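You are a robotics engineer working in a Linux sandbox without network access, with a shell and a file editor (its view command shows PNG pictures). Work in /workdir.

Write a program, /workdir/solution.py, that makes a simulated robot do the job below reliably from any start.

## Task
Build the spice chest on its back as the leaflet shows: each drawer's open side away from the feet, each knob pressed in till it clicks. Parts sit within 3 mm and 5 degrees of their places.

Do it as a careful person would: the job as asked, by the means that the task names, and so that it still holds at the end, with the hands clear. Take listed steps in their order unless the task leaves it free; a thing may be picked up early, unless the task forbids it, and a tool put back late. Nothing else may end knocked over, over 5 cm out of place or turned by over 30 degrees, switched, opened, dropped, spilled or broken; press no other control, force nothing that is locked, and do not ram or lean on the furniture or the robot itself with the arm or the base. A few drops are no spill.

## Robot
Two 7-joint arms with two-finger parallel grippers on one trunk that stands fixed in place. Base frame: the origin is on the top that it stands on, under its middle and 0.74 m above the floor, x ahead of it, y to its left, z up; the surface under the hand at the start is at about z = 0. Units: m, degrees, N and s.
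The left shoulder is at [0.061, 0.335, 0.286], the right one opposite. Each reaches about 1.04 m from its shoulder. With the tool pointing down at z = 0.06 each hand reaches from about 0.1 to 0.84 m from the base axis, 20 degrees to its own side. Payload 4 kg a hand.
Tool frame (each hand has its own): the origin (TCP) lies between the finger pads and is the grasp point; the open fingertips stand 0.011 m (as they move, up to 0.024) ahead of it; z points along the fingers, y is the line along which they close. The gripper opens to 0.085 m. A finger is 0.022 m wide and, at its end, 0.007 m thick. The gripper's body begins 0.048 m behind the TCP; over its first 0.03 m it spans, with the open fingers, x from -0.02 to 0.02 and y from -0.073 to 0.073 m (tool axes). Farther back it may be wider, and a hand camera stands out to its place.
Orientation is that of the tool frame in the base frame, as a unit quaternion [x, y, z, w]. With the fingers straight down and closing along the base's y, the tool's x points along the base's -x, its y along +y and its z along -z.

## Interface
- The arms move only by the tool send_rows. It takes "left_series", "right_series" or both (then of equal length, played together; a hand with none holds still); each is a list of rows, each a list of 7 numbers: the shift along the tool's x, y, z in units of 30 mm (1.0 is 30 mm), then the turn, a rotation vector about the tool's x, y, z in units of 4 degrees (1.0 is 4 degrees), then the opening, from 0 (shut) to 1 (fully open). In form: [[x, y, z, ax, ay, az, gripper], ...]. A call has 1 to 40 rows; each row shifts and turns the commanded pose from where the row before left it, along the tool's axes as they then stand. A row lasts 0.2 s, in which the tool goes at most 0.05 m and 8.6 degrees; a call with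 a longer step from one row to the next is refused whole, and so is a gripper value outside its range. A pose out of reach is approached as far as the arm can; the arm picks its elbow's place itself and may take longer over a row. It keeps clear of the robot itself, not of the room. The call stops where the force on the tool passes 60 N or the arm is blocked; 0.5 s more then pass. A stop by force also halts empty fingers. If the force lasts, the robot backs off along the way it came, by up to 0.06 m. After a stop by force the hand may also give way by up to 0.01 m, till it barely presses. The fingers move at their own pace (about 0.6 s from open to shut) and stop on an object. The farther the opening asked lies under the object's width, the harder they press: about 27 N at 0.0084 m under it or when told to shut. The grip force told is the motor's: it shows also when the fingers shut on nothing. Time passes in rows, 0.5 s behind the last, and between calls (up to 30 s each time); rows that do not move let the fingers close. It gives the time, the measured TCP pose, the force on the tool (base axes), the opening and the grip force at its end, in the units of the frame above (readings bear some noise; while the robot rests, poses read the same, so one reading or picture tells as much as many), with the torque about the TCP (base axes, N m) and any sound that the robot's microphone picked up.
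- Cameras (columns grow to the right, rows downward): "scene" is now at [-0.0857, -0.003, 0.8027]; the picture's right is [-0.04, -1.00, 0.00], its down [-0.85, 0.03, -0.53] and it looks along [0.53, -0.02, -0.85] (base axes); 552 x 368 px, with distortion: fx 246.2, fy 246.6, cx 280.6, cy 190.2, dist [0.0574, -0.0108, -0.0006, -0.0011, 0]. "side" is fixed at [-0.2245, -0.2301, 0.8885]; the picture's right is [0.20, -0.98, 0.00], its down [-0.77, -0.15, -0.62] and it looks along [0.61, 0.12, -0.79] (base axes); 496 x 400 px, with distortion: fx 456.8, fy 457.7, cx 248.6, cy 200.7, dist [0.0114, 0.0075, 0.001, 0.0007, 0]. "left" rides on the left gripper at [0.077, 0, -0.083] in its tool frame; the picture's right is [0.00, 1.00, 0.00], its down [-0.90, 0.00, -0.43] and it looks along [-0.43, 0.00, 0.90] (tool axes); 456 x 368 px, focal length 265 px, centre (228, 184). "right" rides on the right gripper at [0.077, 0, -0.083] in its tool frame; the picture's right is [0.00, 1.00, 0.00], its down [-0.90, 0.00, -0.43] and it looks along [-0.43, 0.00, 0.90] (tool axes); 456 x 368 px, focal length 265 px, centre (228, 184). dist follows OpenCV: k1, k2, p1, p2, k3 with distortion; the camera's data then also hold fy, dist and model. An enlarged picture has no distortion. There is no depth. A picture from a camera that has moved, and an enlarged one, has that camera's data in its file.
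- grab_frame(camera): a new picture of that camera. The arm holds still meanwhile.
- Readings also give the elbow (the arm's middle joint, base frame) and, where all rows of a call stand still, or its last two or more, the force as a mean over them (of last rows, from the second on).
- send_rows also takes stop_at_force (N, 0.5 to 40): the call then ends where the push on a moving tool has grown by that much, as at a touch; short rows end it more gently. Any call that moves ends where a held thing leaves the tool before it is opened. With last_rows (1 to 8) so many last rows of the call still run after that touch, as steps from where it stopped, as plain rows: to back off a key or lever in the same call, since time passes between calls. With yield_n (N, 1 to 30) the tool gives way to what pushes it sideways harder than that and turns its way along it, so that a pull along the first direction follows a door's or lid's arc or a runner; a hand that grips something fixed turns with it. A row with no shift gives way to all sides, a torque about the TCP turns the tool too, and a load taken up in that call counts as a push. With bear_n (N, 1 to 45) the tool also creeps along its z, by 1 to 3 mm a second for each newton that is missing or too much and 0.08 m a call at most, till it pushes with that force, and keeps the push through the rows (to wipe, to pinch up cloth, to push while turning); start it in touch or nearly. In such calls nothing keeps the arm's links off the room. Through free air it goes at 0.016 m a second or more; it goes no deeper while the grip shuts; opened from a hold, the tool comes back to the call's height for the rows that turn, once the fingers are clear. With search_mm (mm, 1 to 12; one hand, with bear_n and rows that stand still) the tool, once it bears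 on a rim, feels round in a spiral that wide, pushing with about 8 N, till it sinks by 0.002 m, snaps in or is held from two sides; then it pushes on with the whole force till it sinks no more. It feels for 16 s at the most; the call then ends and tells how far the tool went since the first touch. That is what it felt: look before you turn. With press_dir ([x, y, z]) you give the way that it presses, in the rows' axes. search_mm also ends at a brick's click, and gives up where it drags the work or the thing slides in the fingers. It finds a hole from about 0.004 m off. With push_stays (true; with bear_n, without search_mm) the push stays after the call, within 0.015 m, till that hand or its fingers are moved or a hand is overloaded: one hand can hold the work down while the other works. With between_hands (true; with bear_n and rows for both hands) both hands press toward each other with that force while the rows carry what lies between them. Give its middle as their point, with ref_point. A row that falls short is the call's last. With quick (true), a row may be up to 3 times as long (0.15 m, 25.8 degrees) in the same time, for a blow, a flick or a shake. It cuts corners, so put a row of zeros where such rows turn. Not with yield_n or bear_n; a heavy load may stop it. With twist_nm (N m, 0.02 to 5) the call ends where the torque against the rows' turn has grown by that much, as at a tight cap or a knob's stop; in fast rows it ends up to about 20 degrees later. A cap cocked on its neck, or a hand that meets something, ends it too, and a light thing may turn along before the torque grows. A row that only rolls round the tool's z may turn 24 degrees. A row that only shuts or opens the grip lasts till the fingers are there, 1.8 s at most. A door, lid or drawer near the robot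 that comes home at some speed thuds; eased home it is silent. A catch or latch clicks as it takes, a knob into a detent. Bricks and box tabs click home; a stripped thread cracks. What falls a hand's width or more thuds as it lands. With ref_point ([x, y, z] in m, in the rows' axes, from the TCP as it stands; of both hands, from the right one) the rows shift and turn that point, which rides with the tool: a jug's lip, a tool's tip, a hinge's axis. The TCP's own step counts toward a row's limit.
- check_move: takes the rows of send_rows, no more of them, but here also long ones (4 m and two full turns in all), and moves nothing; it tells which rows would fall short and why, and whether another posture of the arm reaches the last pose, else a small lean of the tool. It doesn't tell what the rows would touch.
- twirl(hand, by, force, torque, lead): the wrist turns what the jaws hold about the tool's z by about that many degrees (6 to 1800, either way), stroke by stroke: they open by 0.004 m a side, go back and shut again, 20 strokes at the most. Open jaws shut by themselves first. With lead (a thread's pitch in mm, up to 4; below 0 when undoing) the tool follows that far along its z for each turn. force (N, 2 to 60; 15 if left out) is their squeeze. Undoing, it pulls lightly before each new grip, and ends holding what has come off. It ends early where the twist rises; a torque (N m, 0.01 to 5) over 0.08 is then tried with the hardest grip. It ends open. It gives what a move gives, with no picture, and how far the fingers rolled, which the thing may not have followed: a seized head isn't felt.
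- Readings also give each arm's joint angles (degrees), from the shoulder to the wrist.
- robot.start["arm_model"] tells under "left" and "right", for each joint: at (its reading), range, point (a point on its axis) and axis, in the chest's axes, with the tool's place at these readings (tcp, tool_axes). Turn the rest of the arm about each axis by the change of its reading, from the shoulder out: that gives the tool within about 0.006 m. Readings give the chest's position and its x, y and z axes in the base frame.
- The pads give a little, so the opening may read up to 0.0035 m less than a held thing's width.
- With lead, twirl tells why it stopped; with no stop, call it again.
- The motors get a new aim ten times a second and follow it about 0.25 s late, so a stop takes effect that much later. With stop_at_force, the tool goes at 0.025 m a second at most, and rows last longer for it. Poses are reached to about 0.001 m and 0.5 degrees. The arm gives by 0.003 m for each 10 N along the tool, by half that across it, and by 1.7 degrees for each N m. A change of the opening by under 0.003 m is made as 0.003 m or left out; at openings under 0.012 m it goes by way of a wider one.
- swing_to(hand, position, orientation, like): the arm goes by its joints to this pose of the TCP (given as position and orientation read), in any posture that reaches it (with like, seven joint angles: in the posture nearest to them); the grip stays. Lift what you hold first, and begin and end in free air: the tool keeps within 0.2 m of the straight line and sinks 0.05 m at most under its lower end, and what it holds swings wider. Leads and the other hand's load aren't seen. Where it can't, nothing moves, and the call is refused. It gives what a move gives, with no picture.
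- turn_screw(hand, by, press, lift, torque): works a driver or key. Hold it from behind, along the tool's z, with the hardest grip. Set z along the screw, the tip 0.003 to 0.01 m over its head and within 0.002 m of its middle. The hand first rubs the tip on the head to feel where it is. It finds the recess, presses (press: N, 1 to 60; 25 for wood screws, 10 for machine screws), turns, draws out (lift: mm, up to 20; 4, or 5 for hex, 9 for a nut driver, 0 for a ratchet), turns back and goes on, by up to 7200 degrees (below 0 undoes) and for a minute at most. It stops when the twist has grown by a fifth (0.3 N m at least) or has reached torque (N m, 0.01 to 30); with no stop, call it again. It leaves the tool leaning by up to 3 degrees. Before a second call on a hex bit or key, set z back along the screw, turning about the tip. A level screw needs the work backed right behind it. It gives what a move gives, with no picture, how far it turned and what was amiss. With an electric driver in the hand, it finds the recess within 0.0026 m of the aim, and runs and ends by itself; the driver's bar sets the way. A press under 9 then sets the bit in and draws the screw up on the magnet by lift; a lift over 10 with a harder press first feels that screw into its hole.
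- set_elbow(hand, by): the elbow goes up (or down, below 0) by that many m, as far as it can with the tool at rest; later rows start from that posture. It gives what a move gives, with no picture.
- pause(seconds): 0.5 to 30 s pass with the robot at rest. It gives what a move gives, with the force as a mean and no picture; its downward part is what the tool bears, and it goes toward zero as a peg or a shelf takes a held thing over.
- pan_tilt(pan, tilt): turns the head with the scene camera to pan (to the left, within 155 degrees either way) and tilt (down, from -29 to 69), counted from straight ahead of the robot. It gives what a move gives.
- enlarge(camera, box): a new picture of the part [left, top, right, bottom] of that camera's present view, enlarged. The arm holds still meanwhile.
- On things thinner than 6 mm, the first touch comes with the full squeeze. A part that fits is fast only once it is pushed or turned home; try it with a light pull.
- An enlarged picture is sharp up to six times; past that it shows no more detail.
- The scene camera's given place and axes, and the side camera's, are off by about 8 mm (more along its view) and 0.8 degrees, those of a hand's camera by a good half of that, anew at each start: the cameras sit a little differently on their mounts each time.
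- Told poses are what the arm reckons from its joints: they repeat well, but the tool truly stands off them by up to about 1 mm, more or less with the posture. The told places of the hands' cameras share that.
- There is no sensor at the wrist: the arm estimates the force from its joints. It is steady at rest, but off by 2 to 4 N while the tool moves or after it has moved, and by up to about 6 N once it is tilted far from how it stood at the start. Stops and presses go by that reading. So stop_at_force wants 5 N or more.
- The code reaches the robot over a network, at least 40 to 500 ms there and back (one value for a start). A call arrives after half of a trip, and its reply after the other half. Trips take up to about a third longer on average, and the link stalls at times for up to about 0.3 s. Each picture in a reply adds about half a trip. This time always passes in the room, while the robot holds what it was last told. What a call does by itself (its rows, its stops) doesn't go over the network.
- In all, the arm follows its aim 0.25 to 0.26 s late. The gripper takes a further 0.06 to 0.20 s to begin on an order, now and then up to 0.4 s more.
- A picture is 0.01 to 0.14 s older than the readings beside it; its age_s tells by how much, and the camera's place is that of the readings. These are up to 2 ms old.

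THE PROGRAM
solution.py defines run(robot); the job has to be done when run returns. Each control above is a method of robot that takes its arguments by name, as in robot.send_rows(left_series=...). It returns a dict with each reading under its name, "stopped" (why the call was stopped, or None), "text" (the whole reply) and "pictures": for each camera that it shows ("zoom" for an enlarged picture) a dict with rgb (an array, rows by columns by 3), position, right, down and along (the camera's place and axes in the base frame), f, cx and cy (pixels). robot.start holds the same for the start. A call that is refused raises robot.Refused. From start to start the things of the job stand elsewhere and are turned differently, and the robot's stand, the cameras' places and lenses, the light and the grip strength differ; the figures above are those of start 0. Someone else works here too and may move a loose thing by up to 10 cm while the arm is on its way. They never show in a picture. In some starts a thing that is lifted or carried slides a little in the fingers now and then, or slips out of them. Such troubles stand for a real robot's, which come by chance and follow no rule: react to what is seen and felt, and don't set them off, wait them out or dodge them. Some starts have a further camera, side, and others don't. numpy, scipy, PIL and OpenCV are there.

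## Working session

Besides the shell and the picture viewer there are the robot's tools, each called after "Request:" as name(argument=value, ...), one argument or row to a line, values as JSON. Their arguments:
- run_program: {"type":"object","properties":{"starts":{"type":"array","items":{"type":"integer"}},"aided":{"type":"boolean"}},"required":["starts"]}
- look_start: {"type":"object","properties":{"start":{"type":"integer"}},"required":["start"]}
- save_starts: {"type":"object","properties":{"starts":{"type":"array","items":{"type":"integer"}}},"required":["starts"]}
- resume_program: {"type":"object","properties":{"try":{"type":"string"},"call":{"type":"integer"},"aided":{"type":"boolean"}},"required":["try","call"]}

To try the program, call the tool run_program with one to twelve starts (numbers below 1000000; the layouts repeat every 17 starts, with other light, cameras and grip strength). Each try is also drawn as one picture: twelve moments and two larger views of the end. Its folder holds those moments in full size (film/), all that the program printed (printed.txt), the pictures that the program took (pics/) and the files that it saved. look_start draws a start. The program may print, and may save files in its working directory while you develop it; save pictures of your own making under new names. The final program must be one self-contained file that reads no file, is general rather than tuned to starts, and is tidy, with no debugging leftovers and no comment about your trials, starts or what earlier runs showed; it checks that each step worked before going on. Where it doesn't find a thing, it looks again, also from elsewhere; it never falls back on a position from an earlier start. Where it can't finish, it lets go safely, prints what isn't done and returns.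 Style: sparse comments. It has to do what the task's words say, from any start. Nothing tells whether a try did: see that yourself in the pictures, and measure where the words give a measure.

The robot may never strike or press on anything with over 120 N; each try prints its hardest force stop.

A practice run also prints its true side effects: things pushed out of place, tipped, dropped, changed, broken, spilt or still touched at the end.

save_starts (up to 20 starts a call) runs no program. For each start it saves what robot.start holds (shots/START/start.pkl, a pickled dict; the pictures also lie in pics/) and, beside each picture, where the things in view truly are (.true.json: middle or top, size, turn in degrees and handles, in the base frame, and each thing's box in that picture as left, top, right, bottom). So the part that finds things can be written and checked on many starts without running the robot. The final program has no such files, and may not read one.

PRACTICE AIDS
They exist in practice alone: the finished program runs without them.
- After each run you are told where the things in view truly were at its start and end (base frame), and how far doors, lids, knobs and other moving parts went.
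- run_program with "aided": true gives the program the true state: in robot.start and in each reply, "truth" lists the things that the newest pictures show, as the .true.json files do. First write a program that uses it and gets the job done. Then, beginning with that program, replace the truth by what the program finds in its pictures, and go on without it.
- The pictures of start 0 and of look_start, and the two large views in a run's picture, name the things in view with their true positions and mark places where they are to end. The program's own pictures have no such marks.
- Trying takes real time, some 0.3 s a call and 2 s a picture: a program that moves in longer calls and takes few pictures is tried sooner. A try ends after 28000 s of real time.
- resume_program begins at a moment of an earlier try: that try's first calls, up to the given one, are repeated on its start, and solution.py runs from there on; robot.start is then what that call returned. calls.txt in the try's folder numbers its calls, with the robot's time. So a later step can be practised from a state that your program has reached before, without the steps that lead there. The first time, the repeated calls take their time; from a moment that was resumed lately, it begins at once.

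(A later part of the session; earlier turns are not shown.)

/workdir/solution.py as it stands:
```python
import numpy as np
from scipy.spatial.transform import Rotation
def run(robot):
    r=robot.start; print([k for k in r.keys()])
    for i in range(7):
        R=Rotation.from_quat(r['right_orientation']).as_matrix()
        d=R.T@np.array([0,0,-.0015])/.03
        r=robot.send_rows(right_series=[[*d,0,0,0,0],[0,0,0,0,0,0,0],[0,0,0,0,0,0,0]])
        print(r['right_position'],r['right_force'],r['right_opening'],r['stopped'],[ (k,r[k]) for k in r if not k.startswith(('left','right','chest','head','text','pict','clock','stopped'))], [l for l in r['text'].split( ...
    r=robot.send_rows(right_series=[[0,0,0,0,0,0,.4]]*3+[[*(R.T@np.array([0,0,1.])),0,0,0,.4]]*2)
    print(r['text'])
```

Request:
resume_program(
  try="010_start7",
  call=265,
)

```text
start 7: the program ran to its end; ended at 601 s after 8 calls; force stops 0; side effects: none; picture: runs/011_start7/film.png
truly, at the start (base frame, m): spice chest carcass middle [0.314, -0.033, 0.047], turned -96.0 degrees; single groove shelf middle [0.343, 0.199, 0.046], turned -80.0 degrees; double groove shelf middle [0.384, 0.207, 0.046], turned -80.0 degrees; wide divider middle [0.293, 0.237, 0.046], turned -80.0 degrees; narrow divider middle [0.309, 0.148, 0.046], turned -80.0 degrees; long drawer box middle [0.511, -0.359, 0.04], turned 116.0 degrees; deep drawer box middle [0.2, -0.193, 0.04], turned 14.0 degrees; deep drawer box middle [0.365, -0.196, 0.04], turned 11.0 degrees; shallow drawer box middle [0.39, -0.315, 0.04], turned -95.0 degrees; shallow drawer box middle [0.322, -0.405, 0.04], turned 98.0 degrees; turned walnut knob middle [0.133, 0.302, 0.008], turned 130.0 degrees; turned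 walnut knob middle [0.479, 0.132, 0.008], turned -10.0 degrees; turned walnut knob middle [0.104, 0.015, 0.008], turned 158.0 degrees; turned walnut knob middle [0.446, 0.163, 0.008], turned -177.0 degrees; turned walnut knob middle [0.149, 0.228, 0.008], turned 68.0 degrees; turned walnut knob middle [0.106, 0.193, 0.008], turned -154.0 degrees
truly, at the end (base frame, m): spice chest carcass middle [0.315, -0.034, 0.047], turned -96.0 degrees; single groove shelf middle [0.301, -0.032, 0.046], turned -96.0 degrees; double groove shelf middle [0.353, -0.037, 0.046], turned -96.0 degrees; wide divider middle [0.328, -0.035, 0.046], turned -6.0 degrees; narrow divider middle [0.375, -0.04, 0.046], turned -6.0 degrees; long drawer box middle [0.272, -0.029, 0.046], turned -96.0 degrees; deep drawer box middle [0.324, -0.077, 0.046], turned -96.0 degrees; deep drawer box middle [0.332, 0.008, 0.046], turned -96.0 degrees; shallow drawer box middle [0.38, 0.003, 0.046], turned -96.0 degrees; shallow drawer box middle [0.37, -0.082, 0.046], turned -96.0 degrees; turned walnut knob middle [0.133, 0.302, 0.008], turned 130.0 degrees; turned walnut knob middle [0.479, 0.132, 0.008], turned -10.0 degrees; turned walnut knob middle [0.276, 0.014, 0.093], turned 13.0 degrees; turned walnut knob middle [0.446, 0.163, 0.008], turned -177.0 degrees; turned walnut knob middle [0.149, 0.228, 0.008], turned 68.0 degrees; turned walnut knob middle [0.106, 0.193, 0.008], turned -154.0 degrees
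['stopped', 'text', 'clock', 'left_position', 'left_orientation', 'left_force', 'left_torque', 'left_opening', 'left_finger_force', 'left_joint angles', 'left_elbow', 'right_position', 'right_orientation', 'right_force', 'right_torque', 'right_opening', 'right_finger_force', 'right_joint angles', 'right_elbow', "right joints allow a turn about the tool's z of", 'chest position', 'chest axes', 'head pan, tilt', 'pictures', 'arm_model']
[0.2922, 0.0219, 0.114] [4.7, -2.9, 12.7] 0.0196 None [] ["right joints allow a turn about the tool's z of: [180.0, -240.0]"]
[0.2923, 0.022, 0.1129] [3.4, -3.7, 15.3] 0.0196 None [('heard', 'snap')] ["right joints allow a turn about the tool's z of: [180.0, -240.0]", 'heard: snap']
[0.2923, 0.0221, 0.1129] [4.3, -3.7, 17.5] 0.0196 None [] ["right joints allow a turn about the tool's z of: [180.0, -240.0]"]
[0.2922, 0.0222, 0.1112] [3.7, -4.2, 18.2] 0.0196 None [] ["right joints allow a turn about the tool's z of: [180.0, -240.0]"]
[0.2924, 0.0221, 0.11] [1.9, -4.1, 17.6] 0.0192 None [] ["right joints allow a turn about the tool's z of: [180.0, -240.0]"]
[0.2924, 0.0221, 0.11] [3.2, -4.5, 21.4] 0.0192 None [] ["right joints allow a turn about the tool's z of: [180.0, -240.0]"]
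[0.2924, 0.0221, 0.1099] [3.2, -4.8, 23.5] 0.0192 None [] ["right joints allow a turn about the tool's z of: [180.0, -240.0]"]
clock: 600.8
left_position: [0.1201, 0.6705, 0.3697]
left_orientation: [0.767, 0.641, 0.0, 0.0]
left_force: [0.3, 0.8, -1.7]
left_torque: [-0.02, 0.18, 0.11]
left_opening: 0.0851
left_finger_force: 0.0
left_joint angles: [-75.5, 4.3, 5.1, 90.5, -0.4, 85.2, 0.9]
left_elbow: [0.0628, 0.362, 0.7051]
right_position: [0.2904, 0.0215, 0.1589]
right_orientation: [0.895, 0.191, -0.394, 0.085]
right_force: [2.1, -1.3, -3.1]
right_torque: [-0.01, 0.32, -0.08]
right_opening: 0.034
right_finger_force: 0.0
right_joint angles: [44.9, 56.2, -0.9, 62.7, -15.5, 105.9, -19.7]
right_elbow: [0.311, -0.0871, 0.52]
right joints allow a turn about the tool's z of: [170.0, -240.0]
chest position: [0.0, -0.0002, 0.2856]
chest axes: [[1.0, 0.0, 0.0], [0.0, 1.0, 0.0], [0.0, 0.0, 1.0]]
head pan, tilt: [-3.0, 56.1]
```

```bash
cd /workdir && ls && wc -l src/*.py && cat build.sh && cat src/a_geom.py src/b_shapes.py
```

```text
build.sh
core.py
dev.py
ef.py
kin.py
m2.py
m3.py
m4.py
m5.py
m6.py
m_carc.py
mock.py
mont.py
pics
probe_lib.py
rec.py
runs
shots
solution.py
src
start0
summ.py
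t_cal.py
t_det.py
t_mock.py
t_plan.py
t_plan2.py
t_prep.py
t_scene.py
tail_collect.py
tail_dev.py
vv.py
  110 src/a_geom.py
  190 src/b_shapes.py
  151 src/c_arm.py
  258 src/d_vision.py
  191 src/e_rig.py
  163 src/f_find.py
  161 src/g_survey.py
  140 src/h_grip.py
  142 src/i_build.py
 1506 total
#!/bin/bash
cd /workdir; cat src/[a-i]_*.py > core.py; cat core.py "$@" > solution.py
"""Builds the spice chest: shelves, dividers, drawers and knobs, in the leaflet's order."""
import collections
import itertools

import cv2
import numpy as np
from scipy.spatial.transform import Rotation

norm = np.linalg.norm


class Trouble(Exception):
    """A step did not work out."""


# ---------------------------------------------------------------- poses

def rigid(R=np.eye(3), t=(0, 0, 0)):
    T = np.eye(4)
    T[:3, :3], T[:3, 3] = R, t
    return T


def shift(x=0.0, y=0.0, z=0.0):
    return rigid(t=(x, y, z))


def twist(v):
    return rigid(cv2.Rodrigues(np.array(v[3:], float))[0], v[:3])


def untwist(T):
    return np.r_[T[:3, 3], Rotation.from_matrix(T[:3, :3]).as_rotvec()]


def spin(axis, degrees):
    return twist(np.eye(6)[3 + 'xyz'.index(axis)] * np.radians(degrees))


def flat(x, y, yaw=0.0, z=0.0):
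    return shift(x, y, z) @ spin('z', yaw)


def inv(T):
    return rigid(T[:3, :3].T, -T[:3, :3].T @ T[:3, 3])


def apply(T, X):
    return np.asarray(X, float) @ T[:3, :3].T + T[:3, 3]


def unit(v):
    return v / np.maximum(norm(v, axis=-1, keepdims=True), 1e-12)


def heading(v):
    return float(np.degrees(np.arctan2(v[1], v[0])))


def gap(A, B):
    v = untwist(inv(A) @ B)
    return norm(v[:3]), np.degrees(norm(v[3:]))


def blend(A, B, share):
    return A @ twist(untwist(inv(A) @ B) * share)


def line(A, B, step=0.015, turn=5.0):
    distance, angle = gap(A, B)
    n = int(np.ceil(max(distance / step, angle / turn, 1)))
    return [blend(A, B, (i + 1) / n) for i in range(n)]


def raised(T, height):
    return shift(z=height) @ T


def facing(yaw, pitch=0.0, roll=0.0):
    """Fingers down; a positive pitch swings them forward and the hand camera low."""
    return spin('z', yaw) @ spin('x', roll) @ spin('y', 180 - pitch)


class Box:
    def __init__(self, T, half):
        self.T, self.half = T, np.array(half, float)

    @staticmethod
    def between(low, high):
        low, high = np.array(low, float), np.array(high, float)
        return Box(shift(*(low + high) / 2), abs(high - low) / 2)

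    def moved(self, T):
        return Box(T @ self.T, self.half)

    def corners(self, grow=0.0):
        return apply(self.T, np.array(list(itertools.product((-1, 1), repeat=3))) * (self.half + grow))

    def distance(self, X):
        d = abs(apply(inv(self.T), X)) - self.half
        return norm(np.maximum(d, 0), axis=-1) + np.minimum(d.max(-1), 0)

    def hides(self, eye, X, grow=-0.0003):
        eye = apply(inv(self.T), eye)
        d = apply(inv(self.T), X) - eye
        d[abs(d) < 1e-9] = 1e-9
        a, b = (-self.half - grow - eye) / d, (self.half + grow - eye) / d
        enter, leave = np.minimum(a, b).max(-1), np.maximum(a, b).min(-1)
        return (enter < leave) & (enter < 1) & (leave > 0)


# ---------------------------------------------------------------- the kit
# A part's frame: origin under its middle, x along it, y toward its open or grooved side.

DEPTH = 0.080
FLOOR = 0.006
RIM = FLOOR + DEPTH
HOLE_RADIUS = 0.0041
LEAN = spin('y', -60)


def chain(*points):
    return list(zip(points[:-1], points[1:]))


def mirrored(segments):
    return segments + [tuple((-x, y, z) for x, y, z in ends) for ends in segments]


def rectangle(a, b, z):
    return chain((-a, -b, z), (a, -b, z), (a, b, z), (-a, b, z), (-a, -b, z))


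def posts(a, b, low, high):
    return [((x, y, low), (x, y, high)) for x in (-a, a) for y in (-b, b)]


class Shape:
    """Solid boxes for collisions and sight lines, and sampled edges for fitting to pictures."""

    def __init__(self, name, colour, boxes, segments, step=0.003, holes=()):
        self.name, self.colour, self.boxes, self.holes = name, colour, boxes, holes
        corners = np.concatenate([box.corners() for box in boxes])
        self.bounds = Box.between(corners.min(0), corners.max(0))
        self.half = self.bounds.half
        points, tangents = [], []
        for a, b in np.array(segments, float):
            n = max(4, int(norm(b - a) / step))
            points.append(a + np.linspace(0.1, 0.9, n)[:, None] * (b - a))
            tangents.append(np.tile(unit(b - a), (n, 1)))
        angle = np.linspace(0, 2 * np.pi, 20, endpoint=False)
        ring = np.stack([np.cos(angle), np.sin(angle), 0 * angle], 1)
        for x in holes:
            points.append(ring * HOLE_RADIUS + (x, 0, DEPTH))
            tangents.append(np.cross((0, 0, 1), ring))
        self.points, self.tangents = np.concatenate(points), np.concatenate(tangents)

    def edges(self, eye):
        seen = ~np.any([box.hides(eye, self.points, -0.0012) for box in self.boxes], axis=0)
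        return self.points[seen], self.tangents[seen]

    def skin(self, step=0.025):
        axes = [np.linspace(-h, h, int(2 * h / step) + 2) for h in self.half]
        grid = np.array(list(itertools.product(*axes)))
        return apply(self.bounds.T, grid[(abs(grid) > self.half - 1e-9).any(1)])


class Turned(Shape):
    """The knob: origin in the middle of the head, z from the peg to the head."""
    PROFILE = np.array([(-25, 0), (-25, 2.6), (-23.5, 3.85), (-16, 3.85), (-16, 7), (-14.5, 7), (-11.8, 5),
                        (-7.5, 5), (-5, 9.3), (-3, 10), (3, 10), (5.7, 8.4), (7, 4), (7, 0)]) / 1000

    def __init__(self):
        self.name, self.colour, self.holes = 'knob', 'brown', ()
        self.boxes = [Box.between((-0.009, -0.009, -0.006), (0.009, 0.009, 0.007)),
                      Box.between((-0.005, -0.005, -0.025), (0.005, 0.005, -0.006))]
        self.bounds = Box.between((-0.01, -0.01, -0.025), (0.01, 0.01, 0.007))
        self.half = self.bounds.half

    def inside(self, X):
        height, radius = self.PROFILE.T
        return np.hypot(X[..., 0], X[..., 1]) < np.interp(X[..., 2], height + 1e-7 * np.arange(len(height)), radius)

    def edges(self, eye):
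        points, tangents = [], []
        for (z0, r0), (z1, r1) in chain(*self.PROFILE):
            if r1 > 0:
                angle = np.linspace(0, 2 * np.pi, int(r1 * 9000), endpoint=False)
                ring = np.stack([np.cos(angle), np.sin(angle), 0 * angle], 1)
                points.append(ring * r1 + (0, 0, z1))
                tangents.append(np.cross((0, 0, 1), ring))
            cosine = (r0 + (r0 - r1) / max(z1 - z0, 1e-9) * (z0 - eye[2])) / max(np.hypot(*eye[:2]), 1e-6)
            if z1 > z0 and abs(cosine) < 1:
                for angle in np.arctan2(eye[1], eye[0]) + np.arccos(cosine) * np.array([-1, 1]):
                    a, b = (np.array([r * np.cos(angle), r * np.sin(angle), z]) for z, r in ((z0, r0), (z1, r1)))
                    n = max(2, int(norm(b - a) / 0.0007))
                    points.append(a + np.linspace(0.2, 0.8, n)[:, None] * (b - a))
                    tangents.append(np.tile(unit(b - a), (n, 1)))
        points, tangents = np.concatenate(points), np.concatenate(tangents)
        rays = unit(points - eye)
        across = unit(np.cross(rays, tangents))
        along = rays[:, None] * np.linspace(-0.025, 0.025, 81)[:, None]
        free = [~self.inside((points + side * 0.0001 * across)[:, None] + along).any(1) for side in (-1, 1)]
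        outline = free[0] != free[1]
        return points[outline], tangents[outline]


class Board(Shape):
    """A board's rim is bevelled, so the line that shows depends on where it is seen from."""
    BEVEL = (0.001, 0.0023)

    def __init__(self, name, length, grooves=0):
        a, b = length / 2, 0.004
        super().__init__(name, 'red', [Box.between((-a, -b, 0), (a, b, DEPTH))], posts(a, b, 0.002, DEPTH - 0.002))
        self.grooves = grooves

    def edges(self, eye):
        points, tangents = ([each] for each in super().edges(eye))
        inset, drop = self.BEVEL
        for out, along in ((0, 1), (1, 0)):
            places = np.linspace(-1, 1, 60 if self.grooves and out else 12) * (self.half[along] - 0.002)
            places = places[abs(places) > 0.006 * bool(self.grooves and out)]
            for side in (-1, 1):
                top, bottom = (side * eye[out] - self.half[out]) / np.maximum(eye[2] - np.array([DEPTH, 0]), 1e-3)
                lines = [(0, DEPTH - drop) if -inset / drop < top < 0 else (inset, DEPTH)]
                lines += [(0, drop) if bottom < inset / drop else (inset, 0)] * bool(bottom > 0.05)
                for back, z in lines:
                    X = np.full((len(places), 3), float(z))
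                    X[:, out], X[:, along] = side * (self.half[out] - back), places
                    points.append(X)
                    tangents.append(np.tile(np.eye(3)[along], (len(X), 1)))
        return np.concatenate(points), np.concatenate(tangents)


def drawer(name, length, height, holes):
    a, b, top = length / 2, height / 2, DEPTH - 0.001
    return Shape(name, 'pale', [Box.between((-a, -b, 0), (a, b, DEPTH))],
                 rectangle(a, b, top) + rectangle(a, b, DEPTH - 0.012) + posts(a, b, 0.008, top), holes=holes)


def slab(name, a, b, height):
    return Shape(name, 'green', [Box.between((-a, -b, 0), (a, b, height))], rectangle(a, b, height - 0.0005))


def carcass():
    a, outer, low, high, crown, plinth = 0.0828, 0.0949, -0.0693, 0.0784, 0.094, 0.0895
    walls = [((a, -0.0814, 0), (outer, 0.09, RIM)), ((-outer, -0.0814, 0), (-a, 0.09, RIM)),
             ((-outer, -0.0814, 0), (outer, low, RIM)), ((-outer, high, 0), (outer, 0.09, RIM)),
             ((-outer, -0.0814, 0), (outer, 0.09, FLOOR)), ((-0.102, 0.092, 0), (0.102, 0.1014, crown)),
             ((-0.099, -0.0894, 0), (0.099, -0.0814, plinth)), ((0.063, -0.1014, 0), (0.097, -0.0894, plinth)),
             ((-0.097, -0.1014, 0), (-0.063, -0.0894, plinth))]
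    segments = chain((0, low, RIM), (a, low, RIM), (a, -0.019, RIM))
    segments += chain((a, 0.044, RIM), (a, high, RIM), (0.005, high, RIM))
    segments += chain((0, -0.0894, plinth), (0.058, -0.0894, plinth), (0.065, -0.1014, plinth),
                      (0.096, -0.1014, plinth), (0.0991, -0.0894, plinth))
    segments += [((a, -0.008, RIM), (a, 0.033, RIM)), ((0, -0.0894, 0), (0.058, -0.0894, 0))]
    segments += [((outer, -0.08, z), (outer, 0.088, z)) for z in (0, RIM)]
    segments += [((0, 0.1014, z), (0.104, 0.1014, z)) for z in (0, crown)]
    return Shape('carcass', 'red', [Box.between(*wall) for wall in walls], mirrored(segments), step=0.004)


def easel():
    """The leaflet on its stand: origin in the middle of its lower edge, leaning back toward +x."""
    length, a = 0.302, 0.212
    sheet = Box.between((0, -a, -0.004), (length, a, 0)).moved(LEAN)
    outline = chain(*apply(LEAN, [(0, -a, 0), (0, a, 0), (length, a, 0), (length, -a, 0), (0, -a, 0)]))
    return Shape('leaflet', None, [sheet, Box.between((0, -a, 0), (0.16, a, 0.004))], outline, step=0.012)


CARCASS, EASEL, KNOB = carcass(), easel(), Turned()
RACK, BLOCK = slab('rack', 0.0915, 0.057, 0.02), slab('knob block', 0.07, 0.033, 0.02)
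SINGLE_SHELF, DOUBLE_SHELF = Board('single groove shelf', 0.173, 1), Board('double groove shelf', 0.173, 2)
WIDE_DIVIDER, NARROW_DIVIDER = Board('wide divider', 0.048), Board('narrow divider', 0.040)
LONG_DRAWER = drawer('long drawer', 0.1646, 0.051, (-0.0433, 0.0433))
DEEP_DRAWER = drawer('deep drawer', 0.078, 0.043, (0,))
SHALLOW_DRAWER = drawer('shallow drawer', 0.078, 0.035, (0,))
BOARDS = (SINGLE_SHELF, DOUBLE_SHELF, WIDE_DIVIDER, NARROW_DIVIDER)
DRAWERS = (LONG_DRAWER, DEEP_DRAWER, SHALLOW_DRAWER)

# The leaflet's steps: each part and its place in the carcass, whose feet lie toward -y.
STEPS = [(SINGLE_SHELF, flat(0, -0.0134, 0, FLOOR)), (DOUBLE_SHELF, flat(0, 0.0385, 0, FLOOR)),
         (WIDE_DIVIDER, flat(0, 0.0126, 90, FLOOR)), (NARROW_DIVIDER, flat(0, 0.0607, 90, FLOOR)),
         (LONG_DRAWER, flat(0, -0.0434, 0, FLOOR)),
         (DEEP_DRAWER, flat(-0.0434, 0.0126, 0, FLOOR)), (DEEP_DRAWER, flat(0.0434, 0.0126, 0, FLOOR)),
         (SHALLOW_DRAWER, flat(-0.0434, 0.0605, 0, FLOOR)), (SHALLOW_DRAWER, flat(0.0434, 0.0605, 0, FLOOR))]


class Thing:
    def __init__(self, shape, T):
        self.shape, self.T = shape, T
        self.seat = None
        self.known = self.relaid = False

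    @property
    def middle(self):
        return (self.T @ self.shape.bounds.T)[:3, 3]

    def boxes(self):
        return [box.moved(self.T) for box in self.shape.boxes]
```

```bash
cd /workdir && cat src/c_arm.py src/d_vision.py
```

```text
# ---------------------------------------------------------------- the arms

FULL_OPENING = 0.085
CAMERA = rigid(np.array([[0, 1, 0], [-0.9018, 0, -0.4322], [-0.4322, 0, 0.9018]]).T, (0.077, 0, -0.083))
MAST = np.array([(-0.012 - 0.09 * z, 0, z, 0.057) for z in np.arange(0.03, 0.9, 0.05)])
BODY_SPHERES = [(0, -0.015, -0.07, 0.024), (0, 0.015, -0.07, 0.024), (0, 0, -0.115, 0.043), (0, 0, -0.16, 0.042),
                (0, 0, -0.2, 0.042), (0, 0, -0.25, 0.046), (0, 0, -0.305, 0.052), (-0.042, 0, -0.1, 0.024),
                (0.082, 0, -0.098, 0.022), (0.055, 0, -0.112, 0.012), (0.06, -0.028, -0.152, 0.026),
                (0.06, 0.028, -0.152, 0.026)]


def fingertip(opening):
    """How far the fingertips stand ahead of the TCP."""
    return np.sqrt(0.0571 ** 2 - (opening / 2 - 0.0055) ** 2) - 0.0328


def hand_spheres(opening):
    """Rows of x, y, z, radius and the wanted room, in the tool frame."""
    tip, y = fingertip(opening), opening / 2
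    finger = [(x, y + 0.0035, tip - back, 0.0035, 0.002) for x in (-0.008, 0.008) for back in (0.003, 0.013, 0.025)]
    finger += [(0, y + 0.0035, tip - 0.003, 0.0035, 0.002), (0, y + 0.0065, tip - 0.014, 0.007, 0.002),
               (0, y + 0.0065, tip - 0.028, 0.008, 0.002), (0, y + 0.008, tip - 0.049, 0.016, 0.003),
               (0, y + 0.02, tip - 0.057, 0.014, 0.003), (0, y / 2 + 0.036, -0.056, 0.016, 0.004),
               (0, 0.056, -0.076, 0.017, 0.004)]
    finger = np.array(finger)
    return np.vstack([finger, finger * (1, -1, 1, 1, 1), np.c_[BODY_SPHERES, np.full(len(BODY_SPHERES), 0.008)]])


def finger_boxes(opening):
    tip, y = fingertip(opening), opening / 2
    parts = [((-0.0115, y, tip - 0.038), (0.0115, y + 0.014, tip + 0.001)),
             ((-0.02, y - 0.002, -0.055), (0.02, y + 0.032, tip - 0.037)),
             ((-0.02, min(y, 0.02), -0.062), (0.02, 0.075, tip - 0.055)), ((-0.02, 0, -0.08), (0.022, 0.04, -0.046))]
    return [Box.between(np.multiply(a, (1, s, 1)), np.multiply(b, (1, s, 1))) for a, b in parts for s in (-1, 1)]


class Arm:
    """One arm's kinematics, for many postures at a time, and its present state."""

    def __init__(self, name, start):
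        self.name, self.side = name, 1 if name == 'left' else -1
        model = start['arm_model'][name]
        chest = rigid(np.array(start['chest axes']).T, start['chest position'])
        self.zero = np.radians(model['at'])
        self.limits = np.radians(np.array(model['range']) + (6, -6))
        self.limits[3], self.limits[6] = np.radians((14, 142)), np.radians((-163, 163))
        self.pivots = apply(chest, model['point'])
        self.axes = unit(np.array(model['axis']) @ chest[:3, :3].T)
        self.rest = chest @ rigid(Rotation.from_matrix(np.array(model['tool_axes']).T).as_matrix(), model['tcp'])
        self.twists = np.zeros((7, 4, 4))
        for X, axis, pivot in zip(self.twists, self.axes, self.pivots):
            X[:3, :3], X[:3, 3] = np.cross(np.eye(3), axis), np.cross(pivot, axis)
        self.base = self.pivots[0] * (1, 1, 0)
        self.column = np.array([(*self.base[:2], z, 0.051) for z in np.arange(0.02, 0.33, 0.03)])
        self.read(start)
        self.aim, self.grip = self.T, FULL_OPENING
        self.held, self.hold = None, None
        self.parking = self.solve([shift(0.12, 0.67 * self.side, 0.37) @ facing(-100 * self.side)])[0][0]

    def read(self, reply):
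        self.T = rigid(Rotation.from_quat(reply[self.name + '_orientation']).as_matrix(), reply[self.name + '_position'])
        self.q = np.radians(reply[self.name + '_joint angles'])
        self.opening = reply[self.name + '_opening']
        self.force = np.array(reply[self.name + '_force'])

    def forward(self, Q):
        G = np.tile(np.eye(4), (len(Q), 1, 1))
        pivots, axes = [], []
        for X, axis, pivot, angle in zip(self.twists, self.axes, self.pivots, (Q - self.zero).T[:, :, None, None]):
            pivots.append(G[:, :3, :3] @ pivot + G[:, :3, 3])
            axes.append(G[:, :3, :3] @ axis)
            G = G @ (np.eye(4) + np.sin(angle) * X + (1 - np.cos(angle)) * (X @ X))
        return G @ self.rest, np.stack(pivots, 1), np.stack(axes, 1)

    def solve(self, targets, swivel=0.0, seed=None):
        """Elbow-up postures for the targets with joint 3 at swivel (or near seed), and which are usable."""
        targets = np.array(targets)
        wrist = targets[:, :3, 3] - 0.31 * targets[:, :3, 2] - self.base
        Q = np.tile([0, 0.4, 0, 1.6, 0, 1.2, 0] if seed is None else seed, (len(targets), 1))
        if seed is None:
            Q[:, 2] = swivel
            Q[:, 0] = np.arctan2(wrist[:, 1], wrist[:, 0]) * self.axes[0, 2] + 0.6 * Q[:, 2]
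            T, _, axes = self.forward(Q)
            x, want = T[:, :3, 0], targets[:, :3, 0]
            Q[:, 6] = np.arctan2((np.cross(x, want) * axes[:, 6]).sum(1), (x * want).sum(1))
        for _ in range(22):
            T, pivots, axes = self.forward(Q)
            turn = Rotation.from_matrix(targets[:, :3, :3] @ T[:, :3, :3].transpose(0, 2, 1)).as_rotvec()
            error = np.c_[targets[:, :3, 3] - T[:, :3, 3], 0.3 * turn]
            if abs(error).max() < 1e-4:
                break
            J = np.concatenate([np.cross(axes, T[:, None, :3, 3] - pivots), 0.3 * axes], 2)
            J[:, 2] *= seed is not None
            step = (J @ np.linalg.solve(J.transpose(0, 2, 1) @ J + 1e-4 * np.eye(6), error[..., None]))[..., 0]
            Q += step / np.maximum(abs(step).max(1, keepdims=True) / 0.4, 1)
        reached = abs(error).max(1) < 5e-4
        if seed is not None:
            return Q, reached
        Q = (Q + np.pi) % (2 * np.pi) - np.pi
        return Q, reached & ((Q > self.limits[:, 0]) & (Q < self.limits[:, 1])).all(1) & (Q[:, 5] > np.radians(14))

    def links(self, pivots):
        """Spheres along the upper arm and the forearm."""
        share = np.linspace(0.15, 1, 7)[:, None]
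        spans = [pivots[:, a, None] * (1 - share) + pivots[:, b, None] * share for a, b in ((1, 3), (3, 5))]
        return np.concatenate(spans, 1), np.r_[np.full(7, 0.058), np.linspace(0.052, 0.044, 7)]

    def spheres(self, q, with_hand=True):
        T, pivots, _ = self.forward(q[None])
        centres, radii = self.links(pivots)
        parts = [self.column, np.c_[centres[0], radii + 0.008]]
        if with_hand:
            hand = hand_spheres(self.opening)
            parts.append(np.c_[apply(T[0], hand[:, :3]), hand[:, 3] + 0.008])
        return np.vstack(parts)

    def load(self):
        """Points on what the hand holds, in the tool frame."""
        return np.zeros((0, 3)) if self.held is None else apply(self.hold, self.held.shape.skin())

    def lowest(self, Q):
        """How low the hand and its load get in these postures."""
        spheres = np.vstack([hand_spheres(self.opening)[:, :4], np.pad(self.load(), ((0, 0), (0, 1)))])
        rows = self.forward(Q)[0][:, 2]
        return (rows[:, :3] @ spheres[:, :3].T + rows[:, 3:] - spheres[:, 3]).min()

    def room(self, Q, opening, boxes, others, load=None):
        """For each posture, the least distance to anything beyond the room wanted; below 0 is too close."""
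        T, pivots, _ = self.forward(Q)
        hand = hand_spheres(opening)
        fingers = len(hand) - len(BODY_SPHERES)
        if load is not None:
            hand = np.vstack([hand, np.c_[load, np.tile((0, 0.012), (len(load), 1))]])
        links, radii = self.links(pivots)
        on_hand = np.einsum('nij,mj->nmi', T[:, :3, :3], hand[:, :3]) + T[:, None, :3, 3]
        X = np.concatenate([on_hand, links], 1)
        size = np.r_[hand[:, 3] + hand[:, 4], radii + 0.02]
        least = (X[..., 2] - size)[:, fingers:].min(1)
        low, high = X.min((0, 1)) - 0.1, X.max((0, 1)) + 0.1
        for box in boxes:
            corners = box.corners()
            if (corners.min(0) < high).all() and (corners.max(0) > low).all():
                least = np.minimum(least, (box.distance(X) - size).min(1))
        for spheres, count in ((np.vstack([others, MAST]), len(size)), (self.column, len(hand))):
            squares = (X[:, :count] ** 2).sum(2)[..., None] + (spheres[:, :3] ** 2).sum(1)
            d = np.sqrt(np.maximum(squares - 2 * X[:, :count] @ spheres[:, :3].T, 0))
            least = np.minimum(least, (d - spheres[:, 3] - size[:count, None]).min((1, 2)))
        d = norm(on_hand[:, :, None] - links[:, None, :5], axis=3) - radii[:5] - size[:len(hand), None]
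        return np.minimum(least, d.min((1, 2)))


# ---------------------------------------------------------------- pictures

ON_TABLE = (0.01, 0.01, 0.0002, 0.001, 0.001, 0.2)
UNCALIBRATED = (0.01, 0.01, 0.008, 0.015, 0.015, 0.1)
LYING = (0.0003, 0.01, 0.01, 0.3, 0.06, 0.001)
FIXED = (1e-6,) * 6
AREA = (-0.2, -0.62, 1.02, 0.78)


class Camera:
    def __init__(self, name, picture):
        self.name, self.f = name, picture['f']
        self.centre, self.size = np.array([picture['cx'], picture['cy']]), np.array(picture['rgb'].shape[1::-1])
        self.told, self.mount = None, np.eye(4)
        self.doubt = np.repeat((0.008, 0.014) if name == 'scene' else (0.005, 0.008), 3)
        self.tint = np.zeros(2)

    def learn_tint(self, views, boxes=()):
        """The bare top's colour, as the commonest pale tint in front of the robot."""
        grid = np.stack(np.meshgrid(np.arange(0.05, 0.48, 0.006), np.arange(-0.3, 0.4, 0.006), 0), -1).reshape(-1, 3)
        tints = np.vstack([view.sample(np.dstack(view.chroma()[:2]), view.project(grid)[None])[0][view.sees(grid, boxes)]
                           for view in views])
        self.tint = np.zeros(2)
        for radius in (0.3, 0.1, 0.06, 0.04, 0.04):
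            self.tint = np.median(tints[norm(tints - self.tint, axis=1) < radius], axis=0)

    def frame(self, points, zoom):
        """The part of the picture to enlarge so as to show the points."""
        if points is None:
            return [0, 0, *self.size.tolist()]
        X = apply(inv(self.told @ self.mount), points)
        pixels = np.clip(X[:, :2] / np.maximum(X[:, 2:], 0.01) * self.f + self.centre, 0, self.size)
        size = self.size * np.clip(((np.ptp(pixels, axis=0) + 12) / self.size).max(), 1 / zoom, 1)
        corner = np.clip((pixels.min(0) + pixels.max(0) - size) / 2, 0, self.size - size)
        return np.r_[corner, corner + size].round().astype(int).tolist()


class View:
    """A picture with its camera's pose, and a mask of where the robot does not stand in the way."""

    def __init__(self, picture, camera, spheres, opening=None):
        self.camera, self.rgb = camera, picture['rgb']
        axes = np.array([picture['right'], picture['down'], picture['along']], float).T
        self.told = rigid(Rotation.from_matrix(axes).as_matrix(), picture['position'])
        camera.told = self.told
        self.f, self.centre = picture['f'], np.array([picture['cx'], picture['cy']]) - 0.5
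        self.size = np.array(self.rgb.shape[1::-1])
        self.image = cv2.GaussianBlur(self.rgb.astype(np.float32), (0, 0), 0.7)
        self.tool = self.told @ inv(CAMERA)
        self.fingers = [] if opening is None else [box.moved(self.tool) for box in finger_boxes(opening)]
        self.open = np.ones(self.rgb.shape[:2], np.uint8)
        for x, y, z, radius in np.c_[apply(inv(self.T), spheres[:, :3]), spheres[:, 3]]:
            if z > radius + 0.01 and np.hypot(x, y) < 3 * z:
                u, v = np.array([x, y]) / z * self.f + self.centre
                cv2.circle(self.open, (int(u), int(v)), int(self.f * radius * 1.15 * norm((x, y, z)) / z ** 2), 0, -1)

    @property
    def T(self):
        return self.told @ self.camera.mount

    def project(self, X):
        X = apply(inv(self.T), X)
        return X[..., :2] / np.maximum(X[..., 2:], 0.005) * self.f + self.centre

    def onto(self, pixels, z):
        """Where the pixels' rays meet the level z."""
        rays = np.c_[(np.array(pixels, float) - self.centre) / self.f, np.ones(len(pixels))] @ self.T[:3, :3].T
        return self.T[:3, 3] + rays * ((z - self.T[2, 3]) / np.minimum(rays[:, 2:], -0.02))

    def sample(self, image, pixels, outside=0.0):
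        pixels = np.clip(pixels, -9, 9999).astype(np.float32)
        return cv2.remap(image, pixels[..., 0], pixels[..., 1], cv2.INTER_LINEAR, borderValue=outside)

    def sees(self, X, boxes=()):
        pixels = self.project(X)
        seen = ((pixels > 3) & (pixels < self.size - 4)).all(1) & (self.sample(self.open, pixels[None])[0] > 0)
        for box in list(boxes) + self.fingers:
            seen &= ~box.hides(self.T[:3, 3], X)
        return seen

    def mask(self, boxes=(), grow=0.003):
        mask = self.open.copy()
        for box in list(boxes) + self.fingers:
            corners = box.corners(grow)
            if apply(inv(self.T), corners)[:, 2].min() > 0.01:
                cv2.fillConvexPoly(mask, cv2.convexHull(self.project(corners).round().astype(np.int32)), 0)
        return mask

    def chroma(self):
        light = np.log(self.image + 4)
        return light[..., 0] - light[..., 1], light[..., 1] - light[..., 2], light[..., 1]

    def colour(self, name):
        red, yellow, light = self.chroma()
        red, yellow = red - self.camera.tint[0], yellow - self.camera.tint[1]
        grey = (abs(red) < 0.09) & (abs(yellow) < 0.08)
        if name == 'bare':
            return grey
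        if name == 'brown':
            return (red > 0.17) & (red + yellow > 0.3) & (red > 0.75 * yellow)
        if name == 'cream':
            return ((red + yellow > 0.08) & (red > -0.04) & (red < 0.26) & (yellow < 0.36)) | (self.image[..., 1] > 235)
        return ((red < -0.12) & ('green' in name)) | ((red > 0.38) & (red > 0.8 * yellow) & ('red' in name))

    def find_edges(self, pixels, normals, reach):
        """Offsets along the normals to the best edge within reach, and that edge's contrast."""
        steps = np.arange(-reach - 1, reach + 1.01, 0.5)
        along = normals[:, ::-1] * (-1, 1)
        probes = pixels[:, None] + steps[:, None] * normals[:, None]
        profile = sum(self.sample(self.image, np.clip(probes + side * along[:, None], 0, self.size - 1))
                      for side in (-1.5, 0, 1.5)) / 3
        slope = norm(profile[:, 2:] - profile[:, :-2], axis=2)
        peak = (slope[:, 1:-1] >= slope[:, 2:]) & (slope[:, 1:-1] >= slope[:, :-2])
        merit = peak * np.sqrt(slope[:, 1:-1]) * np.exp(-0.8 * (steps[2:-2] / reach) ** 2)
        best, rows = merit.argmax(1), np.arange(len(slope))
        a, b, c = (slope[rows, best + k] for k in range(3))
        return steps[best + 2] + 0.25 * (a - c) / np.minimum(a - 2 * b + c, -1e-6), b * (merit.max(1) > 0)


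def outline(shape, T, view, boxes):
    """The shape's visible edge points, their pixels, the edges' normals there, and pixels per metre."""
    points, tangents = shape.edges(apply(inv(T), view.T[:3, 3]))
    pixels = view.project(apply(T, points))
    along = view.project(apply(T, points + 1e-4 * tangents)) - pixels
    scale = view.f / norm(view.T[:3, 3] - apply(T, shape.bounds.T[:3, 3]))
    if len(points):
        usable = view.sees(apply(T, points), boxes) & (norm(along, axis=1) > 0.25e-4 * scale)
        if usable.sum() > 4:
            return points[usable], pixels[usable], unit(along[usable])[:, ::-1] * (-1, 1), scale


def observe(shape, T, view, boxes, reach):
    """Pairs the shape's visible edge points with edges in the picture."""
    seen = outline(shape, T, view, boxes)
    if seen:
        points, pixels, normals, scale = seen
        offset, contrast = view.find_edges(pixels, normals, np.clip(np.ceil(reach * scale), 2, 40))
        return points, pixels + offset[:, None] * normals, normals, contrast > 3.5


def sharpest(shape, poses, views, boxes, blur, above=-1.0):
    """The pose with most contrast across the shape's edges; the middle one of the poses tells which edges show."""
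    T = poses[len(poses) // 2]
    score = -1e-4 * norm(poses[:, :3, 3] - T[:3, 3], axis=1)
    for view in views:
        points, tangents = shape.edges(apply(inv(T), view.T[:3, 3]))
        usable = view.sees(apply(T, points), boxes) & (points[:, 2] > above)
        if usable.sum() > 4:
            pixels, ahead = (view.project(X[usable] @ poses[:, :3, :3].swapaxes(1, 2) + poses[:, None, :3, 3])
                             for X in (points, points + 1e-4 * tangents))
            across = unit(ahead - pixels)[..., ::-1] * (-1, 1) * max(1.2, blur * view.f / norm(view.T[:3, 3] - T[:3, 3]))
            step = view.sample(view.image, pixels + across) - view.sample(view.image, pixels - across)
            score = score + np.sqrt(np.minimum(norm(step, axis=2), 50)).sum(1)
    return poses[score.argmax()]


def slide(shape, T, views, boxes=(), span=0.012, turn=4.0):
    steps = np.linspace(-1, 1, 2 * int(np.clip(span / 0.0015, 4, 8)) + 1)
    shifts = np.array([shift(x, y) for x in steps * span for y in steps * span])
    turns = np.array([spin('z', yaw) for yaw in np.linspace(-turn, turn, 5)])
    return sharpest(shape, T @ (shifts[:, None] @ turns).reshape(-1, 4, 4), views, boxes, 0.8 * span * (steps[1] - steps[0]))


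def adjust(T, prior, pairs, doubt, cameras=(), rounds=3):
    """Robust least squares on paired edges, for the pose and for the mounts of the given cameras."""
    weights = 1 / np.concatenate([doubt] + [camera.doubt for camera in cameras]) ** 2
    for _ in range(rounds):
        errors, rows = [], []
        for view, (points, targets, normals, found) in pairs:
            points, targets, normals = points[found], targets[found], normals[found]
            relative = inv(view.T) @ T
            X = apply(relative, points)
            errors.append(((X[:, :2] / X[:, 2:] * view.f + view.centre - targets) * normals).sum(1))
            g = view.f / X[:, 2:] * np.c_[normals, -(normals * X[:, :2]).sum(1) / X[:, 2]]
            local = g @ relative[:3, :3]
            rows.append(np.hstack([local, np.cross(points, local)] + [
                np.c_[g, np.cross(X, g)] * -float(camera is view.camera) for camera in cameras]))
        spread = np.concatenate([np.full(len(e), max(0.4, 2 * np.median(abs(e)))) for e in errors])
        error, J = np.concatenate(errors), np.vstack(rows)
        weight = 1 / (1 + (error / spread) ** 2) ** 2 / (2 * spread) ** 2
        offset = np.concatenate([untwist(inv(prior) @ T)] + [untwist(camera.mount) for camera in cameras])
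        step = -np.linalg.solve(J.T @ (J * weight[:, None]) + np.diag(weights),
                                J.T @ (weight * error) + weights * offset).reshape(-1, 6)
        T = T @ twist(step[0])
        for camera, change in zip(cameras, step[1:]):
            camera.mount = camera.mount @ twist(change)
    return T, errors


def fit(shape, T, views, boxes=(), reach=0.004, doubt=ON_TABLE, cameras=(), slack=0.0005):
    """Moves the shape till its edges lie on the pictures'; returns the pose and the share of edge that does."""
    prior = T
    for factor in (1, 1, 0.7, 0.45, 0.3, 0.2, 0.1):
        seen = [(view, observe(shape, T, view, boxes, max(reach * factor, 1.5 * slack))) for view in views]
        seen = [(view, found) for view, found in seen if found]
        pairs = [(view, found) for view, found in seen if found[3].sum() > 3]
        if not pairs:
            return T, 0.0
        T, errors = adjust(T, prior, pairs, doubt, cameras)
    near = [abs(e) < max(0.8, slack * view.f / norm(view.T[:3, 3] - T[:3, 3])) for e, (view, _) in zip(errors, pairs)]
    return T, np.concatenate(near).sum() / max(sum(len(found[0]) for _, found in seen), 25)


def levelled(T, z=0.0):
    return flat(*T[:2, 3], heading(T[:3, 0]), z)


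class Plan:
    """A grid over the top on which the views vote for what stands where."""

    def __init__(self, area=AREA, cell=0.003):
        self.cell, self.corner = cell, np.array(area[:2])
        self.xy = np.stack(np.meshgrid(np.arange(area[0], area[2], cell), np.arange(area[1], area[3], cell)), -1)

    @staticmethod
    def around(T, radius, cell):
        return Plan(np.r_[T[:2, 3] - radius, T[:2, 3] + radius], cell)

    def votes(self, views, colour, heights, boxes=(), grow=0.003):
        """1 where all views show the colour at all the heights, down to -1; 0 where nothing is seen."""
        yes, seen = 0, 0
        for view in views:
            mask = view.mask(boxes, grow)
            signs = (np.where(view.colour(colour), 1, -1) * mask.astype(int)).astype(np.float32)
            layers = np.array([view.sample(signs, view.project(np.dstack([self.xy, np.full(self.xy.shape[:2], z)])))
                               for z in heights])
            against, weight = (layers < -0.5).any(0), (abs(layers) > 0.5).mean(0)
            seen = seen + np.where(against, 1, weight)
            yes = yes + weight * ~against
        agreed = np.clip((yes / np.maximum(seen, 1e-6) - 0.6) / 0.3, -1, 1)
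        return (agreed * np.minimum(seen, 1)).astype(np.float32)

    def matches(self, votes, a, b, least, ring=0.009, turn=3.0):
        """Rectangles of half sizes a and b that are filled and stand free: (score, pose), best first."""
        n = int(np.hypot(a + ring, b + ring) / self.cell) + 1
        rows, columns = np.nonzero(votes > 0.3)
        if not len(rows):
            return []
        window = np.s_[max(rows.min() - n, 0):rows.max() + n, max(columns.min() - n, 0):columns.max() + n]
        votes, xy = votes[window], self.xy[window]
        u, v = np.meshgrid(*[np.arange(-n, n + 1) * self.cell] * 2)
        best, yaws = np.full(votes.shape, -9.0), np.zeros(votes.shape)
        for yaw in np.arange(0, 180, turn):
            c, s = np.cos(np.radians(yaw)), np.sin(np.radians(yaw))
            out = np.maximum(abs(c * u + s * v) - a, abs(c * v - s * u) - b)
            inner = np.clip(0.5 - out / self.cell, 0, 1)
            outer = np.clip(0.5 - (out - ring) / self.cell, 0, 1) - inner
            kernel = (inner / inner.sum() - outer / outer.sum()) / 2
            score = cv2.filter2D(votes, -1, kernel.astype(np.float32), borderType=cv2.BORDER_CONSTANT)
            yaws[score > best] = yaw
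            best = np.maximum(best, score)
        found = []
        while best.max() > least and len(found) < 12:
            peak = np.unravel_index(best.argmax(), best.shape)
            found.append((float(best[peak]), flat(*xy[peak], yaws[peak])))
            best[Box(found[-1][1], (a, b, 1)).distance(np.dstack([xy, 0 * best])) < 0.01] = -9
        return found
```

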